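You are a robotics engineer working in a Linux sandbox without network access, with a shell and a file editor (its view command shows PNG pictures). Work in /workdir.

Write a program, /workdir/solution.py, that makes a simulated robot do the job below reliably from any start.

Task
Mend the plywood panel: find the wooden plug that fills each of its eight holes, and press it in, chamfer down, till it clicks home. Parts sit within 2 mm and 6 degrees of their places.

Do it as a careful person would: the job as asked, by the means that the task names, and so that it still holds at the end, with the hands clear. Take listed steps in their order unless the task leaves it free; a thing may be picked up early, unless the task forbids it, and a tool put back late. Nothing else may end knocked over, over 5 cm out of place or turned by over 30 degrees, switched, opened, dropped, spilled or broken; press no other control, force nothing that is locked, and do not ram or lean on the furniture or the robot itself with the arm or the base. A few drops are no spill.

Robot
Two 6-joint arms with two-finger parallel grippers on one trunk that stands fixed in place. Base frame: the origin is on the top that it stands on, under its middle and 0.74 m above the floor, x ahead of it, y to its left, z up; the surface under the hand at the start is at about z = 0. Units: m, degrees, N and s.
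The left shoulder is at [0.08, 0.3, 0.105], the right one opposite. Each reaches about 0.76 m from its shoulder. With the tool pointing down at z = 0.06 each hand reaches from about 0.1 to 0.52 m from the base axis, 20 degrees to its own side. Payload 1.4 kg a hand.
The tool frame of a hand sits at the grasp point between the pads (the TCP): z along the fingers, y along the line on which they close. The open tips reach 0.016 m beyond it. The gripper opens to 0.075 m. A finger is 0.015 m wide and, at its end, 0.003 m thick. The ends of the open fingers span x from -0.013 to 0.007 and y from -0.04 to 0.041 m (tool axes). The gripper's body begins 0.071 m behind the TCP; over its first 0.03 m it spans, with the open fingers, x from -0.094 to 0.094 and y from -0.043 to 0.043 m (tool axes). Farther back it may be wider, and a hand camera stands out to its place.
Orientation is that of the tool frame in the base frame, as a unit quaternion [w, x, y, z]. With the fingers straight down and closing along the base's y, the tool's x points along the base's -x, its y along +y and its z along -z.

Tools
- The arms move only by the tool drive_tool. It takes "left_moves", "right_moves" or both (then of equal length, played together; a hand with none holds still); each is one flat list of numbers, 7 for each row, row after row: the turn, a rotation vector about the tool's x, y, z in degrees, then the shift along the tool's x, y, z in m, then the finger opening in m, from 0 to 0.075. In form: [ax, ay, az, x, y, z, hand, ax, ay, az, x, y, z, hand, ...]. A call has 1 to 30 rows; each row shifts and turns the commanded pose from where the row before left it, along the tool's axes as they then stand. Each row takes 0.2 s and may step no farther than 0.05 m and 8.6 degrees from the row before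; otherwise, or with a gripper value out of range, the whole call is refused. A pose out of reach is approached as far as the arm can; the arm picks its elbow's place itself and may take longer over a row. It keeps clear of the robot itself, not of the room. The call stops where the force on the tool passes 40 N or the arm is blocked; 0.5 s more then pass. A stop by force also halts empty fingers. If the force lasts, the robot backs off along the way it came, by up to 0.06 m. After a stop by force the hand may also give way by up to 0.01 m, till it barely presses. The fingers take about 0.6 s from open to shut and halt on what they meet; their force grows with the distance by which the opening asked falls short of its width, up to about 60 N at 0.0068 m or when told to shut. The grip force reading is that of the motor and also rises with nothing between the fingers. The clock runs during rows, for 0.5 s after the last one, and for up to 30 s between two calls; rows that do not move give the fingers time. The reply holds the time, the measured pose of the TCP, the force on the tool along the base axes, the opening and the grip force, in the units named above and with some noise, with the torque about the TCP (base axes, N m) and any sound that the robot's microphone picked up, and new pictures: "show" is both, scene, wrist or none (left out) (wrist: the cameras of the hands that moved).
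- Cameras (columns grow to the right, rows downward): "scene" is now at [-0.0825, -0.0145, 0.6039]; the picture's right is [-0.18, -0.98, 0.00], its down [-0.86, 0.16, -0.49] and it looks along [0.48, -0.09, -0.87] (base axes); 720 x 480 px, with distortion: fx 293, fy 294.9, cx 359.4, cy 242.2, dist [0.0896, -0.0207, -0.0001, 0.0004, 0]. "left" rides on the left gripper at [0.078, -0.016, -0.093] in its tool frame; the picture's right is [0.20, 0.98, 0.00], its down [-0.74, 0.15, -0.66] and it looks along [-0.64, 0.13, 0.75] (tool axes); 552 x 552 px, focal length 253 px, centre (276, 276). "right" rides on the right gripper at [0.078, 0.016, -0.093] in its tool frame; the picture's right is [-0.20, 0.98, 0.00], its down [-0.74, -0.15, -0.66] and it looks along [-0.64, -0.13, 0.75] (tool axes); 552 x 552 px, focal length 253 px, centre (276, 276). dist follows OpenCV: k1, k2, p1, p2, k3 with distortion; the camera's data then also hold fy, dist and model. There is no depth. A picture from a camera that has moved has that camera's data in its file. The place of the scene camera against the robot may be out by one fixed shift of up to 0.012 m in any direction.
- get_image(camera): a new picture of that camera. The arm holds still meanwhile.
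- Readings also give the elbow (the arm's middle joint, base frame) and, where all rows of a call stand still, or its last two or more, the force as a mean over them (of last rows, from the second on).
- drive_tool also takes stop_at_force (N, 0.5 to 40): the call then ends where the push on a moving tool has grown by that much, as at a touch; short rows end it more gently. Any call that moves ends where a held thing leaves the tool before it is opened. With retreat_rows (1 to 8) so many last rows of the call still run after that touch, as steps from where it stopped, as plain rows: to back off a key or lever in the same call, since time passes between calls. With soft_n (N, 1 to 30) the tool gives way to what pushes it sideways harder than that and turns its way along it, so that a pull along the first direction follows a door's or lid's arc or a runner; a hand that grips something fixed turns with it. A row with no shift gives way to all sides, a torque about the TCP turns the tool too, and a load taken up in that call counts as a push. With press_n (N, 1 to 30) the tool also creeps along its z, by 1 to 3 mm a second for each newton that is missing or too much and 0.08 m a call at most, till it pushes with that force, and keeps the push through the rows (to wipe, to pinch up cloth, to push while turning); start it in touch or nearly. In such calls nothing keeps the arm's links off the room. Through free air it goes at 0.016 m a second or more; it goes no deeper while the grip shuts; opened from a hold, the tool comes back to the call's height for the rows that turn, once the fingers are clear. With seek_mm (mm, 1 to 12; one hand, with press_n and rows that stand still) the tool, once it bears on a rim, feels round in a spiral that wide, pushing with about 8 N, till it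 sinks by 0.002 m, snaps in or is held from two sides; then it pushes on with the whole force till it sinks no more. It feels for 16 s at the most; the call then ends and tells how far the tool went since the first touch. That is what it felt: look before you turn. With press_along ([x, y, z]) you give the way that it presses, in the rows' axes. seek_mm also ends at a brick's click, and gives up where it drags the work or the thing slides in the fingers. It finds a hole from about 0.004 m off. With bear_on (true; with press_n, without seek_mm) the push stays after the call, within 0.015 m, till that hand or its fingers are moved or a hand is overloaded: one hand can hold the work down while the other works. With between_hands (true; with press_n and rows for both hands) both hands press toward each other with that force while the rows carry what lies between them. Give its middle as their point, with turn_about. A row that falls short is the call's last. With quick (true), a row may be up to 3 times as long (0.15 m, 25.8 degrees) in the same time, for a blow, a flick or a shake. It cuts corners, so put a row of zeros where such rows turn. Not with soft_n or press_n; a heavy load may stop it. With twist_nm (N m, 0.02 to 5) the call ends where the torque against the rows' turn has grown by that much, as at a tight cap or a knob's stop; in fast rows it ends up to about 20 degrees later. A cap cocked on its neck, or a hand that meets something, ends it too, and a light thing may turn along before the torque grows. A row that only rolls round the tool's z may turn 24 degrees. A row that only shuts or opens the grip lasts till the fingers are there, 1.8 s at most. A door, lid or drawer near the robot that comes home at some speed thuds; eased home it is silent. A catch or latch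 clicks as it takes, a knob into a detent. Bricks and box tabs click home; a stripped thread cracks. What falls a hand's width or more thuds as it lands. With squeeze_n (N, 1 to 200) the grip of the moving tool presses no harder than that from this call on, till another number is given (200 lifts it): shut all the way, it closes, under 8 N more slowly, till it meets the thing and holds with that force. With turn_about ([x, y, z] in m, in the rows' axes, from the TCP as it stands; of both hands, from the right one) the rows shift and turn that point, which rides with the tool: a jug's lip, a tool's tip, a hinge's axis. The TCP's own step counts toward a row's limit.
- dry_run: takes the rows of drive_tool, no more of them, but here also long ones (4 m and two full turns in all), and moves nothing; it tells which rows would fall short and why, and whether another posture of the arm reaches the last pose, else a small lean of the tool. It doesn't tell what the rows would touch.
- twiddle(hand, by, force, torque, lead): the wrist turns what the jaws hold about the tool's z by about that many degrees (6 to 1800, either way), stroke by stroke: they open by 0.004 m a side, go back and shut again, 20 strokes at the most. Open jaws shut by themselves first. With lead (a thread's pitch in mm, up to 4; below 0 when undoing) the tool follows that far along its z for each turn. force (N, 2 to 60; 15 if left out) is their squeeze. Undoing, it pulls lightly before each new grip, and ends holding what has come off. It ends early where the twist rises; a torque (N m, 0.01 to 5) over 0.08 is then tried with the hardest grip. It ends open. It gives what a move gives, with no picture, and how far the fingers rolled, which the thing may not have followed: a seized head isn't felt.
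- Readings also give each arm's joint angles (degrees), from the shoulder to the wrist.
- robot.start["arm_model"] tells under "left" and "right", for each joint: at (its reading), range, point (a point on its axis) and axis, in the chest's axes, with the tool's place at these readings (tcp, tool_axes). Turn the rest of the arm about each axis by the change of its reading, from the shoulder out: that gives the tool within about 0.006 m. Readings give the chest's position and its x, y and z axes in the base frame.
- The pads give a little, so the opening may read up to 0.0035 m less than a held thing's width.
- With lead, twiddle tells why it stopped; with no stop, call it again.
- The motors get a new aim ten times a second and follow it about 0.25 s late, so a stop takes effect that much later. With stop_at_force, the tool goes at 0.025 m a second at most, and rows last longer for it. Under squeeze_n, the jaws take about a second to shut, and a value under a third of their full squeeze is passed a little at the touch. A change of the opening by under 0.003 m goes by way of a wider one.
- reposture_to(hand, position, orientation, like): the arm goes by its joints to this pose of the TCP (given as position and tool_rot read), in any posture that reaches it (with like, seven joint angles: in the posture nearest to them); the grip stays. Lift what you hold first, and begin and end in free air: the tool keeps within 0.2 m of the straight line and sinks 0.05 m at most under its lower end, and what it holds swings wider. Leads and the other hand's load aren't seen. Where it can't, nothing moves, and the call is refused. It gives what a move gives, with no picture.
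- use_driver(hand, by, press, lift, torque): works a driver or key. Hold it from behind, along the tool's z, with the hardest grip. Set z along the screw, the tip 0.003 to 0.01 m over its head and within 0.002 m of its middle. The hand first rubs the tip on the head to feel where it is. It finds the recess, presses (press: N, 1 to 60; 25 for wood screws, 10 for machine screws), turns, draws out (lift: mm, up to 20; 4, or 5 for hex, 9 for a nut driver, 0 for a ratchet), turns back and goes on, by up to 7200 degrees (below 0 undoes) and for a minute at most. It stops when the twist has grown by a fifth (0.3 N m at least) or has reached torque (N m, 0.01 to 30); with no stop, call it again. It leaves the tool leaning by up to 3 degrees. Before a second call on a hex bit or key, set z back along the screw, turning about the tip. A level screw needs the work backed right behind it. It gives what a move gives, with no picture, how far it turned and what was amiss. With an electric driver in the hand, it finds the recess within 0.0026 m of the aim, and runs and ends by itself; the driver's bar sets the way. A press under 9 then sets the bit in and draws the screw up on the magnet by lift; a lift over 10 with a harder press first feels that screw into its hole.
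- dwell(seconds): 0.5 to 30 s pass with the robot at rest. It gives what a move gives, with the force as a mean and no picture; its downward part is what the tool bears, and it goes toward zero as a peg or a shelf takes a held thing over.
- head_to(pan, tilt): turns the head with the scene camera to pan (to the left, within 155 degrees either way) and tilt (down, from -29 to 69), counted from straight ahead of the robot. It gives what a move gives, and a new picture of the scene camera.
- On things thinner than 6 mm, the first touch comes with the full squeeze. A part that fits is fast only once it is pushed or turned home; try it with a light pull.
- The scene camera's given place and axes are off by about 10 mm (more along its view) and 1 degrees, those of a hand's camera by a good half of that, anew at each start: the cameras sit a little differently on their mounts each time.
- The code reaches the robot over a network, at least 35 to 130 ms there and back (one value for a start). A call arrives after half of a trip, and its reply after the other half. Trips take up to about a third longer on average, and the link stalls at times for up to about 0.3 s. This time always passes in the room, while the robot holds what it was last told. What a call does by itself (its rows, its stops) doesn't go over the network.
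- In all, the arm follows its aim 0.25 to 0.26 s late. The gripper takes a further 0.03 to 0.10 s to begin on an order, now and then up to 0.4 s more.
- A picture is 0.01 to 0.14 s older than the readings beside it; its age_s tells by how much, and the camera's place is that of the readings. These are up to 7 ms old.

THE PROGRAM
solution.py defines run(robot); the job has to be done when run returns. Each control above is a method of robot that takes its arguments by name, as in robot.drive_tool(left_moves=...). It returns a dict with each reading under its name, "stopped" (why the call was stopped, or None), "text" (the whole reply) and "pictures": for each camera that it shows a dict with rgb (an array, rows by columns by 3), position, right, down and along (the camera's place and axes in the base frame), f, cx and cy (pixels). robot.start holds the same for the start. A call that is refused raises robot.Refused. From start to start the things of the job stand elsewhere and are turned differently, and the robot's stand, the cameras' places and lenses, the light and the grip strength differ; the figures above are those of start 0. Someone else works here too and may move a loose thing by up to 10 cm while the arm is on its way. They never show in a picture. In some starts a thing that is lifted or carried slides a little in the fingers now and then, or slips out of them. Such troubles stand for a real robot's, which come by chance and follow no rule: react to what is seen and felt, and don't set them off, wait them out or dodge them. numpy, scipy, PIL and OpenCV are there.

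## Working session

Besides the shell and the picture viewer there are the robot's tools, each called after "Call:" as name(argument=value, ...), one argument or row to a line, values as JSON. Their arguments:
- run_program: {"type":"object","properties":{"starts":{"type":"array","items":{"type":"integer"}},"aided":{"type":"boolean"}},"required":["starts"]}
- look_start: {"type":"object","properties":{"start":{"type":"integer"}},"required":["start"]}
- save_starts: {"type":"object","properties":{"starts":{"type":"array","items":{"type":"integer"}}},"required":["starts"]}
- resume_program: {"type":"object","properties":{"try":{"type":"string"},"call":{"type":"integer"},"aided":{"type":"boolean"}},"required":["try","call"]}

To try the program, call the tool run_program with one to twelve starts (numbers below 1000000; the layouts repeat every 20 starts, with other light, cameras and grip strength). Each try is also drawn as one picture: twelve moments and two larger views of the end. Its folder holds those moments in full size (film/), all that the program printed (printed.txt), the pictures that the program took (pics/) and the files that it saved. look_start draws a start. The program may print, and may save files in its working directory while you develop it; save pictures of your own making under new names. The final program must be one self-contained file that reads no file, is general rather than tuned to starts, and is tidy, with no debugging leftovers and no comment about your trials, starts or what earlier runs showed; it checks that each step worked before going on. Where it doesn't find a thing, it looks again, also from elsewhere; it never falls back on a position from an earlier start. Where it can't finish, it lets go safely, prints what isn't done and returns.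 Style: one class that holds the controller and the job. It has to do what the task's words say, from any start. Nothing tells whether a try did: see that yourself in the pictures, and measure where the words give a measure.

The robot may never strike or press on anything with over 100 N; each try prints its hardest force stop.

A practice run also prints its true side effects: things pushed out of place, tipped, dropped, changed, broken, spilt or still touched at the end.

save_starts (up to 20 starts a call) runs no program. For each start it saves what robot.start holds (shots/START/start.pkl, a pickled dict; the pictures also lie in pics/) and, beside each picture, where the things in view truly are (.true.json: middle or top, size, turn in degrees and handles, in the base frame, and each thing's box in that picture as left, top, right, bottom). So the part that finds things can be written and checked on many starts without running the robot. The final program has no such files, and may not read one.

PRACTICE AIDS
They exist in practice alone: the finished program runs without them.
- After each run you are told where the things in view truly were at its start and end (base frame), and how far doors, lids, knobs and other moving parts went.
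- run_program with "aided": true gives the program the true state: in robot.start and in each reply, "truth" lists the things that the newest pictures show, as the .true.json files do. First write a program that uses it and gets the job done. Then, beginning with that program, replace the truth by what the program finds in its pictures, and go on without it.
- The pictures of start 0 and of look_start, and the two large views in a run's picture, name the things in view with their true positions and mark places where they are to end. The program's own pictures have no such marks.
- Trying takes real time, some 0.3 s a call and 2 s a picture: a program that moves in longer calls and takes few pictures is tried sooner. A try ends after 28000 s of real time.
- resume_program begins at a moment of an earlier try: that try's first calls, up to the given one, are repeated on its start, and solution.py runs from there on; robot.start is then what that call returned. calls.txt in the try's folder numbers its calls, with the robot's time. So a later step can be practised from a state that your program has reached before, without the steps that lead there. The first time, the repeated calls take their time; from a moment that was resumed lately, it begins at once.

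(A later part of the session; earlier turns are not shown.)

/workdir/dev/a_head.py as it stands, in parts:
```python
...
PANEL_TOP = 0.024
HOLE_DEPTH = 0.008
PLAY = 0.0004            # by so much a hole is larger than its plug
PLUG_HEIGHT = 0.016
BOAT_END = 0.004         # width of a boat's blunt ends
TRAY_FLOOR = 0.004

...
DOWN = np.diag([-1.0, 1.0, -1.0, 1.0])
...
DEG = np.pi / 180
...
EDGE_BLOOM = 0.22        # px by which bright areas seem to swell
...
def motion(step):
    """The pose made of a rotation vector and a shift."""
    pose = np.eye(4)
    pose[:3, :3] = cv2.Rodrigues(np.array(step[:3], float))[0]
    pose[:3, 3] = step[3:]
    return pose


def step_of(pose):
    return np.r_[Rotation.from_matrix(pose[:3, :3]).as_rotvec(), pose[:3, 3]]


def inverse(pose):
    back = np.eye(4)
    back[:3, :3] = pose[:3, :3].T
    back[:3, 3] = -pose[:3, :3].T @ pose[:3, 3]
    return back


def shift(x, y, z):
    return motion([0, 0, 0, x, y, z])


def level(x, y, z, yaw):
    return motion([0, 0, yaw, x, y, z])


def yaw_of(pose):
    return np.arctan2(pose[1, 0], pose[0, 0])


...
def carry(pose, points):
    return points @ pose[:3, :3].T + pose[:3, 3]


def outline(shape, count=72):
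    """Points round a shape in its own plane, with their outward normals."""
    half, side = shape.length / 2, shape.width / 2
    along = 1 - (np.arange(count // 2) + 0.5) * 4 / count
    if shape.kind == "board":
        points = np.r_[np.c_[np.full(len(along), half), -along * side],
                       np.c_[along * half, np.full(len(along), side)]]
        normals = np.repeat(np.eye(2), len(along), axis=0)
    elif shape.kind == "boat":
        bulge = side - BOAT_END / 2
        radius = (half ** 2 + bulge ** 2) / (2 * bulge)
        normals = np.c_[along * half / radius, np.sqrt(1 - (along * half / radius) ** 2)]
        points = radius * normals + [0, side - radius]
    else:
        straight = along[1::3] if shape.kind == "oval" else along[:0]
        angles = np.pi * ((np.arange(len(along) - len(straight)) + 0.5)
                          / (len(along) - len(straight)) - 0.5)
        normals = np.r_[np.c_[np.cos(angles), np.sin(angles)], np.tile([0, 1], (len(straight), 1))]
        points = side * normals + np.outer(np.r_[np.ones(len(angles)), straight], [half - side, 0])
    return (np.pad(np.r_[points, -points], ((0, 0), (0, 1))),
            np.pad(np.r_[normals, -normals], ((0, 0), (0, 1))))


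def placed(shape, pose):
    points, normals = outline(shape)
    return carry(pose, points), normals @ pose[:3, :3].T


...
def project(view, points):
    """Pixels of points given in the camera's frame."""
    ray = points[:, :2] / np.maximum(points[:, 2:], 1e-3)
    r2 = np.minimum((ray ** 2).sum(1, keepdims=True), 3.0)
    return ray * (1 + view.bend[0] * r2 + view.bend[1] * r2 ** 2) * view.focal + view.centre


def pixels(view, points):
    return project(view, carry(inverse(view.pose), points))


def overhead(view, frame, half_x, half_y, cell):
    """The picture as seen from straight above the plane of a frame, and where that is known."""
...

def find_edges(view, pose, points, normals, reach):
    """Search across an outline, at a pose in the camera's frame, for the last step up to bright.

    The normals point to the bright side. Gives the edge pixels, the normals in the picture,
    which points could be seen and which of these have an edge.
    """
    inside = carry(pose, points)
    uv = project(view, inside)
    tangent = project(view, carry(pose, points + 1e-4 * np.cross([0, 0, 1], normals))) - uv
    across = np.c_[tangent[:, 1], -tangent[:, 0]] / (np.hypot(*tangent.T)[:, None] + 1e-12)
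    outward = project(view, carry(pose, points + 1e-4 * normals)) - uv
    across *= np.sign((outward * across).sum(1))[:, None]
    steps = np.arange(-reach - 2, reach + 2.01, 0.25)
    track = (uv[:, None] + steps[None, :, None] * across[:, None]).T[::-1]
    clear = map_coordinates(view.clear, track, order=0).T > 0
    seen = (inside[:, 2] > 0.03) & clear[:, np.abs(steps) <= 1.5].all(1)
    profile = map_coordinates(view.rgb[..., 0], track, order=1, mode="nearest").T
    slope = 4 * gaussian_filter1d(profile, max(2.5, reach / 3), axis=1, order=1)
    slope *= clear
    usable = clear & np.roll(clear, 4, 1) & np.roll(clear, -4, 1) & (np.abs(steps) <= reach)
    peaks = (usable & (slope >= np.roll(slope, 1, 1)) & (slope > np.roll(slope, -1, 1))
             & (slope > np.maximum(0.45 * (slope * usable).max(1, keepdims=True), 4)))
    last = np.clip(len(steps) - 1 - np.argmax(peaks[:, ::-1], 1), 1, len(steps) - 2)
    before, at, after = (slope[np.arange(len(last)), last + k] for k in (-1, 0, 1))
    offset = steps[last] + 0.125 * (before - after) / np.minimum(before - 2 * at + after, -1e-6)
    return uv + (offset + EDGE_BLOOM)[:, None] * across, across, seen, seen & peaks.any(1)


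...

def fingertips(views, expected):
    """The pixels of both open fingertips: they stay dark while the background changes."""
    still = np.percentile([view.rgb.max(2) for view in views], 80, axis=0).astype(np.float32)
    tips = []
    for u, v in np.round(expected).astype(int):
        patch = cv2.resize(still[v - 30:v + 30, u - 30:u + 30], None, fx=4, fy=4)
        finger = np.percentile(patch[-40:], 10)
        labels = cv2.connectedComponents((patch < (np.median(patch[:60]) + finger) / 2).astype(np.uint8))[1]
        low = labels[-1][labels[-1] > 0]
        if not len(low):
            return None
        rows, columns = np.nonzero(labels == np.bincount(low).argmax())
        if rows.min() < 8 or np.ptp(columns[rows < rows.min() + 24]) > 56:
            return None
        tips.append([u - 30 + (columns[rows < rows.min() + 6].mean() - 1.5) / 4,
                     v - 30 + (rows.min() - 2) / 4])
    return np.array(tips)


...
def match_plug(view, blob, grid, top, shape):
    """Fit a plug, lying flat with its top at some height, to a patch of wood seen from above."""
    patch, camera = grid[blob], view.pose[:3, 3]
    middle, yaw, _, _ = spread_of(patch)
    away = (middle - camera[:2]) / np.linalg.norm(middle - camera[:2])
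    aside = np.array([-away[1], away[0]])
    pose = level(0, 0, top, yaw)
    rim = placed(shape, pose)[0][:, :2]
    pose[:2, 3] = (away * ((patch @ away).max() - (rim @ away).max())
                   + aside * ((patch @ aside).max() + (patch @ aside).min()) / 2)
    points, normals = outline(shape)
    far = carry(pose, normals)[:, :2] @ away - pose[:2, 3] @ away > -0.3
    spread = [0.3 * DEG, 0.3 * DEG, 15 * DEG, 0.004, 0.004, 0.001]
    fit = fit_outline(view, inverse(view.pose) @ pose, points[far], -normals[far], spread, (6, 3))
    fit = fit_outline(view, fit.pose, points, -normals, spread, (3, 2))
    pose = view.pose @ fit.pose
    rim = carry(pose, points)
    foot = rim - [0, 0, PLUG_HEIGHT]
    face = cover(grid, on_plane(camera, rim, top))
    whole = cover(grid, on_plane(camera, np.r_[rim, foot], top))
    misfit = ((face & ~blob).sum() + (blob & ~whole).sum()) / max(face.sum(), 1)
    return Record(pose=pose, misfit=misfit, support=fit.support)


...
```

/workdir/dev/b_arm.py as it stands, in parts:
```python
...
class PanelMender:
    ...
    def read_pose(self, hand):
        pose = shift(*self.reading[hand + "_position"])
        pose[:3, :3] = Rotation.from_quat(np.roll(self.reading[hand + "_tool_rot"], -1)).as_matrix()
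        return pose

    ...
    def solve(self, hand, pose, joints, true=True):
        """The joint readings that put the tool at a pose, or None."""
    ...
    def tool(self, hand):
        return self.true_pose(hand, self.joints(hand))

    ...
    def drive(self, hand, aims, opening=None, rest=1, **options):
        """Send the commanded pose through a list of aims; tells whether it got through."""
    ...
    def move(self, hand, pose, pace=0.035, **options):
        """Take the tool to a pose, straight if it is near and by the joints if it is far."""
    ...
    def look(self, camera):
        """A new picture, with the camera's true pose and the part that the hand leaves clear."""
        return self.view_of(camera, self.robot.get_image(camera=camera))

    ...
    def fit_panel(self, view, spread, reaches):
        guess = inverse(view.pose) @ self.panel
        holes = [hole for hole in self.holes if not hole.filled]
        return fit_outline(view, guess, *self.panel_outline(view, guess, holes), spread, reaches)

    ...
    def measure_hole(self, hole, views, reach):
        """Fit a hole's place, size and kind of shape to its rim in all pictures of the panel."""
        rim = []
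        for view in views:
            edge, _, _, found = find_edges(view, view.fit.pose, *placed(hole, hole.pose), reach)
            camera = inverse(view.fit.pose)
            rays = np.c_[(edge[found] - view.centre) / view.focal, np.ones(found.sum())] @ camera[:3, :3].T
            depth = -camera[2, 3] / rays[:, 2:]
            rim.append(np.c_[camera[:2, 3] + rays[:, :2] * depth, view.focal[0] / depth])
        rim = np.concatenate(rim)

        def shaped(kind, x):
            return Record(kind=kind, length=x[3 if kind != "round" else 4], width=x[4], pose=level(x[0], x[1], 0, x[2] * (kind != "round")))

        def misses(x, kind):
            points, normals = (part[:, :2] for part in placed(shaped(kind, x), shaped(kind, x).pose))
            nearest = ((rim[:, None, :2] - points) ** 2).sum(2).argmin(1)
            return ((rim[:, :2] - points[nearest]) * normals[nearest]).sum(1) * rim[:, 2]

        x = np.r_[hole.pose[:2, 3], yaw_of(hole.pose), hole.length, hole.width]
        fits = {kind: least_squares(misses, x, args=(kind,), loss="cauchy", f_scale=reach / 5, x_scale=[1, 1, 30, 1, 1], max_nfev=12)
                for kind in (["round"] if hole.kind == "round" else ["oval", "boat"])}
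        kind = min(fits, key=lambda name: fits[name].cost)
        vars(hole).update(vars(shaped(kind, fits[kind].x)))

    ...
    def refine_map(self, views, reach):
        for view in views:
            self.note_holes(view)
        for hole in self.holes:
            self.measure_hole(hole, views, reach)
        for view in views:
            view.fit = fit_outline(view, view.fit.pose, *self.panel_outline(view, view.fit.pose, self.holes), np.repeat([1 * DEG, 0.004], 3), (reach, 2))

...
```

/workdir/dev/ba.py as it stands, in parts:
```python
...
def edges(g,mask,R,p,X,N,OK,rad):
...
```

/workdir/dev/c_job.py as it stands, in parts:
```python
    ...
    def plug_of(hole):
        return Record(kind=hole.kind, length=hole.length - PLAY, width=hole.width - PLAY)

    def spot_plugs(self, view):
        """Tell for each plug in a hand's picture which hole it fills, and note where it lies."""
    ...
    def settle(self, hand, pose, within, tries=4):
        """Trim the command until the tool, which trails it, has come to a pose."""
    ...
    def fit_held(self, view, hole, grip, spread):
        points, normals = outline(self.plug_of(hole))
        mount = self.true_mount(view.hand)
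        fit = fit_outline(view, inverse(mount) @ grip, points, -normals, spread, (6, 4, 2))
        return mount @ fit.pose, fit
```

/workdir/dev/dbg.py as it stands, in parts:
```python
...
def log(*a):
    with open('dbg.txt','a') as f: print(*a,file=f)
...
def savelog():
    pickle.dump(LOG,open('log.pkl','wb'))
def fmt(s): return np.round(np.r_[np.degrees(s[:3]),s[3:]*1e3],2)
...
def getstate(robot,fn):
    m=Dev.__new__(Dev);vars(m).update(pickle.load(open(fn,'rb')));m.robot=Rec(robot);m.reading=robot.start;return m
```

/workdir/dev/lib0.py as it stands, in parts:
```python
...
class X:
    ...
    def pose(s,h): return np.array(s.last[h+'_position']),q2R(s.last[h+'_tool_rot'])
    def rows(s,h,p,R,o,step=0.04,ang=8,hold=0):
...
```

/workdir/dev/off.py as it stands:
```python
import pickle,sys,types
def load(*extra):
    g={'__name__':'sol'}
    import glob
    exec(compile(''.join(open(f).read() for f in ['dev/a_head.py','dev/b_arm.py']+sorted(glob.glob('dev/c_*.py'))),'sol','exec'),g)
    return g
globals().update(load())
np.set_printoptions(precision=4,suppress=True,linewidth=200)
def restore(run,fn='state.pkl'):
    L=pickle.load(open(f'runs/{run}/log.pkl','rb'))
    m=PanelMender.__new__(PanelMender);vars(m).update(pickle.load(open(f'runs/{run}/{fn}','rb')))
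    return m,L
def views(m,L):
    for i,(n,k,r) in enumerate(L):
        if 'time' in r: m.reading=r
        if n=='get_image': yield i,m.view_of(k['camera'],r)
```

```bash
cd /workdir
cat > dev/e7.py <<'E'
def run(robot):
    m=getstate(robot,'/workdir/runs/006_start1/state.pkl');h='right';k=m.holes[5]
    m.arms[h].aim=m.read_pose(h);m.arms[h].opening=0;m.trace=lambda *a:None
    m.holes[2].filled=True
    A=m.tool(h)
    def T(): return [(t['centre'],t['tilt'],t['yaw']) for t in m.robot.get_image(camera=h)['truth'] if 'small boat' in t['name']]
    def rel(): return fmt(step_of(inverse(A)@m.tool(h)))
    def s(tag): r=m.reading;log('  ',tag,rel(),r['right_wrist_force'],r['right_moment'],r.get('heard',''),r['stopped'] or '')
    try:
        p0=None
        for dx,dy,dyaw in [(0,0,0),(1,0,0),(2,0,0),(3,0,0),(4,0,0),(-1,0,0),(-2,0,0),(-4,0,0),(0,1,0),(0,2,0),(0,3,0),(0,-2,0),(0,0,3),(0,0,-5)]:
            m.move(h,shift(0,0,0.02)@A,pace=0.01);v=m.look(h)
            f=m.fit_panel(v,np.repeat([0.4*DEG,0.003],3),(6,3,2));pp=v.pose@f.pose
            if p0 is None: p0=pp
            d=(pp@k.pose)[:3,3]-(p0@k.pose)[:3,3];d[2]=0
            P=shift(*d)@A@level(dx*1e-3,dy*1e-3,0,dyaw*DEG)
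            m.move(h,P,pace=0.01);m.settle(h,P,0.0004,5);log('off',dx,dy,dyaw,'panel moved',np.round(d*1e3,1),rel())
            B=m.arms[h].aim
            m.drive(h,[shift(0,0,-0.0025*i)@B for i in range(1,8)],rest=3);s('down')
            C=m.arms[h].aim
            for rad in (0.003,0.006):
                if 'snap' in m.reading.get('heard',''): break
                m.drive(h,[C@level(rad*np.cos(a),0.7*rad*np.sin(a),0,2*DEG*np.sin(1.5*a)) for a in np.arange(16)*np.pi/4]+[C],rest=2);s('circle')
            m.drive(h,[shift(0,0,0.005*i)@C for i in range(1,9)],rest=1);s('up')
    except Exception: log(traceback.format_exc())
    savelog()
E
cat dev/a_head.py dev/b_arm.py dev/c_job.py dev/dbg.py dev/e7.py > solution.py
```

```text
(no output)
```

Call:
resume_program(
  try="007_start1",
  call=74,
  aided=true,
)

```text
start 1: the program ran to its end; ended at 394 s after 154 calls; force stops 0; side effects: plug boat s is still touched; picture: runs/012_start1/film.png
truly, at the start (base frame, m): plywood panel middle [0.364, -0.284, 0.012], turned -95.0 degrees; medium round plug middle [0.345, -0.627, 0.012], turned -96.0 degrees; small boat plug middle [0.213, 0.048, 0.012], turned -108.0 degrees; tiny round plug middle [0.218, 0.138, 0.012], turned -94.0 degrees; large oval plug middle [0.141, 0.123, 0.012], turned -86.0 degrees; small oval plug middle [0.339, -0.724, 0.012], turned -131.0 degrees; large round plug middle [0.289, 0.125, 0.012], turned -94.0 degrees; large boat plug middle [0.267, -0.674, 0.012], turned -84.0 degrees; small round plug middle [0.14, 0.028, 0.012], turned -94.0 degrees; plug tray middle [0.214, 0.078, 0.006], turned -94.0 degrees; sound board middle [0.666, 0.054, 0.036], turned -90.0 degrees; sound board middle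 [0.67, 0.051, 0.012], turned -89.0 degrees; plug tray middle [0.339, -0.682, 0.006], turned -96.0 degrees
truly, at the end (base frame, m): plywood panel middle [0.364, -0.284, 0.012], turned -95.0 degrees; small boat plug middle [0.298, -0.224, 0.057], turned -91.0 degrees; tiny round plug middle [0.218, 0.138, 0.012], turned -94.0 degrees; large oval plug middle [0.141, 0.123, 0.012], turned -86.0 degrees; large round plug middle [0.289, 0.125, 0.012], turned -94.0 degrees; large boat plug middle [0.267, -0.674, 0.012], turned -84.0 degrees; small round plug middle [0.384, -0.436, 0.025], turned 156.0 degrees; plug tray middle [0.214, 0.078, 0.006], turned -94.0 degrees; sound board middle [0.666, 0.054, 0.036], turned -90.0 degrees; sound board middle [0.67, 0.051, 0.012], turned -89.0 degrees
```

```bash
cd /workdir && cut -c1-200 runs/012_start1/dbg.txt | grep -v settle
```

```text
off 0 0 0 panel moved [0. 0. 0.] [ 0.07 -0.08  0.    0.19 -0.13  0.28]
   down [ 0.58  0.2   0.03  1.23 -0.22  6.37] [-0.3, -0.1, 8.0] [0.26, 0.01, 0.03]  
   circle [ 0.45  1.59 -0.34  3.54 -0.46  8.64] [0.4, 0.7, 7.3] [-0.15, 0.04, 0.03]  
   circle [ 0.36  1.36 -0.44  2.9  -0.52  9.4 ] [-0.2, 1.0, 7.0] [-0.14, 0.1, 0.0]  
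   up [  0.23   0.79  -0.13   2.21  -1.13 -18.22] [-0.2, -0.1, -0.6] [-0.04, -0.08, -0.02]  
off 1 0 0 panel moved [0. 0. 0.] [ 0.31 -0.17  0.17  0.89 -0.89 -0.15]
   down [ 0.38 -0.26  0.18  0.77 -0.5   6.25] [0.6, 0.7, 7.3] [0.26, 0.02, 0.02]  
   circle [ 0.45  0.41 -0.45  3.37 -0.4   8.89] [-0.6, 0.2, 5.9] [-0.05, 0.06, 0.05]  
   circle [ 0.4   0.81 -0.45  3.4  -0.5   9.35] [0.3, 0.9, 4.9] [-0.07, 0.06, -0.01]  
   up [  0.28   0.25  -0.47   3.    -0.77 -21.08] [0.5, 0.7, -1.1] [-0.05, -0.03, 0.04]  
off 2 0 0 panel moved [0.6 0.  0. ] [-0.07  0.1  -0.    1.71 -0.3   0.7 ]
   down [ 0.09  0.1   0.01  1.76 -0.81  6.37] [1.6, 0.6, 7.1] [0.19, 0.07, 0.01]  
   circle [ 0.06  0.52 -0.31  3.8  -0.46  8.81] [-0.9, 0.3, 6.0] [-0.09, 0.06, 0.0]  
   circle [-0.04  0.29 -0.32  3.6  -0.57  9.19] [-0.5, 1.2, 5.5] [-0.06, 0.09, -0.02]  
   up [ -0.2    0.3   -0.33   4.41  -0.88 -19.81] [-0.2, -1.0, -0.6] [0.0, -0.03, -0.01]  
off 3 0 0 panel moved [0.5 0.6 0. ] [-0.08 -0.05 -0.    2.24 -0.47  0.8 ]
   down [ 0.11  0.27  0.01  3.32 -0.22  8.87] [-0.5, -0.2, 5.3] [-0.1, 0.02, 0.02]  
   circle [ 0.37  0.49 -0.13  3.45 -0.41  9.14] [-0.9, 0.0, 5.7] [-0.03, 0.05, 0.02]  
   circle [ 0.05  0.51 -0.15  2.95 -0.38  9.18] [0.0, 0.6, 5.0] [-0.05, 0.02, 0.04]  
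   up [  0.05   0.51  -0.15   4.56  -0.94 -21.43] [-1.1, 0.3, -1.2] [0.01, -0.04, 0.0]  
off 4 0 0 panel moved [0.4 1.2 0. ] [ 0.09 -0.05 -0.16  2.9  -0.51  0.09]
   down [ 0.34  0.03 -0.14  3.97 -0.91  9.71] [0.7, 1.4, 7.3] [-0.1, 0.11, 0.01]  
   circle [ 0.39  0.51 -0.62  3.59 -0.65 10.22] [1.0, 1.1, 6.1] [-0.06, 0.08, 0.0]  
   circle [ 0.2   0.21 -0.63  3.74 -0.89 10.02] [0.7, 1.9, 6.6] [0.0, 0.1, 0.02]  
   up [ -0.12   0.38  -0.24   5.92   0.95 -18.43] [-0.8, 0.0, -0.9] [-0.03, -0.02, 0.0]  
off -1 0 0 panel moved [0.  0.7 0. ] [-0.14  0.31 -0.   -0.85  0.49  0.33]
   down [ 0.57  0.17  0.03 -1.89 -0.24  4.23] [0.4, -0.2, 8.3] [0.26, -0.08, 0.02]  
   circle [ 0.7   0.74 -0.11 -0.08 -0.43  5.64] [0.4, -0.3, 8.1] [0.24, 0.02, -0.02]  
   circle [ 0.47  0.84 -0.28  0.75  0.15  6.64] [0.4, -0.5, 7.8] [0.22, 0.03, 0.04]  
   up [ -0.04   0.55  -0.15   0.44   0.6  -20.86] [0.7, -1.2, -0.2] [-0.03, -0.03, 0.01]  
off -2 0 0 panel moved [ 0.7 -0.3  0. ] [-0.25 -0.07 -0.01 -1.83 -0.24  0.86]
   down [ 0.01  0.14  0.   -1.95 -0.5   5.54] [1.2, 1.2, 7.8] [0.17, 0.02, 0.0]  
   circle [ 0.47  0.84 -0.28  0.   -0.26  6.4 ] [-0.2, -0.6, 7.4] [0.16, -0.04, 0.03]  
   circle [ 0.08  0.97 -0.38  1.14 -0.31  6.84] [-0.6, -0.6, 6.7] [0.17, 0.02, 0.04]  
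   up [ -0.34   0.74  -0.16   0.48  -0.95 -20.09] [0.2, -0.2, -1.7] [-0.04, -0.04, 0.03]  
off -4 0 0 panel moved [0.7 0.2 0. ] [ 0.06 -0.13  0.16 -4.44 -0.63 -0.01]
   down [ 0.07  0.04  0.17 -3.51 -0.63  5.26] [1.1, 0.9, 10.5] [0.17, -0.03, 0.0]  
   circle [ 0.46  0.82 -0.12 -1.65 -0.38  5.74] [-0.4, 0.1, 8.0] [0.2, -0.03, 0.04]  
   circle [ 0.23  0.93 -0.13 -0.19  0.14  6.66] [-1.6, -1.8, 7.5] [0.16, -0.01, 0.04]  
   up [ -0.22   0.39   0.08  -1.54  -0.67 -18.52] [0.1, -1.3, -0.9] [-0.03, -0.08, 0.01]  
off 0 1 0 panel moved [ 0.6 -0.5  0. ] [-0.18 -0.29 -0.02  1.1   0.55  0.76]
   down [ 0.37 -0.42  0.17  0.34 -0.86  6.31] [1.2, 1.3, 7.7] [0.2, -0.03, -0.02]  
   circle [ 0.42  0.08 -0.14  1.93 -0.43  7.31] [0.4, 0.5, 6.8] [0.12, -0.01, 0.06]  
   circle [ 0.47  0.73 -0.28  3.99 -0.54  8.15] [0.4, 0.8, 6.7] [-0.1, 0.04, 0.01]  
   up [ -0.2    0.44  -0.16   4.11   0.97 -19.78] [0.0, -0.3, -0.7] [-0.02, -0.04, 0.05]  
off 0 2 0 panel moved [0.4 0.4 0. ] [ 0.07 -0.1   0.   -0.82  1.6   0.16]
   down [ 0.69 -0.46  0.02 -1.39 -0.35  5.86] [0.0, -0.2, 6.1] [0.13, -0.07, 0.01]  
   circle [ 0.91  0.18 -0.44  0.26 -0.39  6.44] [-0.8, 0.3, 6.3] [0.12, -0.07, 0.06]  
   circle [ 0.77  0.36 -0.36  1.38  0.07  7.45] [0.5, -0.5, 6.2] [0.13, 0.0, 0.07]  
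   up [  0.1    0.22   0.01   2.11   1.95 -21.93] [-0.3, 0.2, -1.3] [-0.04, -0.03, 0.04]  
off 0 3 0 panel moved [ 1.1 -0.4  0. ] [-0.08  0.06  0.32  0.02  1.81  0.16]
   down [ 0.45 -0.21  0.5  -0.7  -0.23  6.29] [1.7, 1.3, 8.2] [0.17, 0.02, 0.02]  
   circle [ 0.74  0.04 -0.29  0.59 -0.16  7.08] [-1.0, -1.5, 5.9] [0.15, -0.03, 0.02]  
   circle [ 0.43  0.22 -0.13  1.52  0.22  7.62] [0.1, -1.3, 7.4] [0.06, 0.04, 0.12]  
   up [ -0.33   0.01   0.31   1.98   2.53 -21.75] [1.5, 0.0, 0.0] [-0.01, -0.04, -0.01]  
off 0 -2 0 panel moved [ 0.9 -0.   0. ] [-0.07  0.1  -0.    0.12 -2.24  0.21]
   down [-0.37  0.44  0.15  1.27 -0.99  7.09] [0.7, 1.2, 7.7] [0.2, 0.02, 0.01]  
   circle [-0.07  1.16 -0.05  3.51 -1.    8.2 ] [0.4, 0.6, 6.7] [-0.08, 0.09, 0.01]  
   circle [-0.15  1.09 -0.22  3.39 -0.91  8.8 ] [-1.4, 1.3, 6.0] [-0.11, 0.06, 0.0]  
   up [ -0.04   0.43  -0.15   2.16  -2.83 -20.43] [-0.2, 0.4, -1.4] [-0.06, -0.04, 0.01]  
off 0 0 3 panel moved [0.6 0.4 0. ] [-0.08  0.23  2.93 -0.52 -0.26  0.26]
   down [-0.08  0.23  3.09 -0.53 -0.57  5.57] [0.0, 0.4, 8.5] [0.24, -0.16, 0.01]  
   circle [-0.03  0.57  2.37  0.76 -0.11  6.73] [-0.9, -0.9, 7.1] [0.25, -0.12, 0.12]  
   circle [-0.1   0.67  2.29  1.65 -0.02  7.69] [0.7, -0.1, 6.8] [0.03, 0.03, 0.11]  
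   up [ -0.38   0.42   2.83   1.19  -0.24 -20.34] [0.4, -0.1, -1.0] [-0.04, -0.05, -0.01]  
off 0 0 -5 panel moved [0.9 0.5 0. ] [ 0.07  0.06 -4.86 -0.86 -0.81  0.32]
   down [ 0.46 -0.05 -4.6  -0.92 -1.2   6.05] [1.6, 0.7, 6.6] [0.1, 0.11, -0.06]  
   circle [ 0.87  0.15 -4.41 -0.01 -0.86  6.33] [1.0, -0.2, 7.0] [0.13, 0.06, -0.11]  
   circle [ 0.78  0.08 -4.1   0.68 -1.16  6.79] [0.3, 1.0, 6.7] [0.06, 0.1, -0.16]  
   up [  0.26   0.38  -4.85   2.39   0.11 -21.19] [0.2, -0.3, -1.9] [-0.01, -0.03, -0.02]  
```

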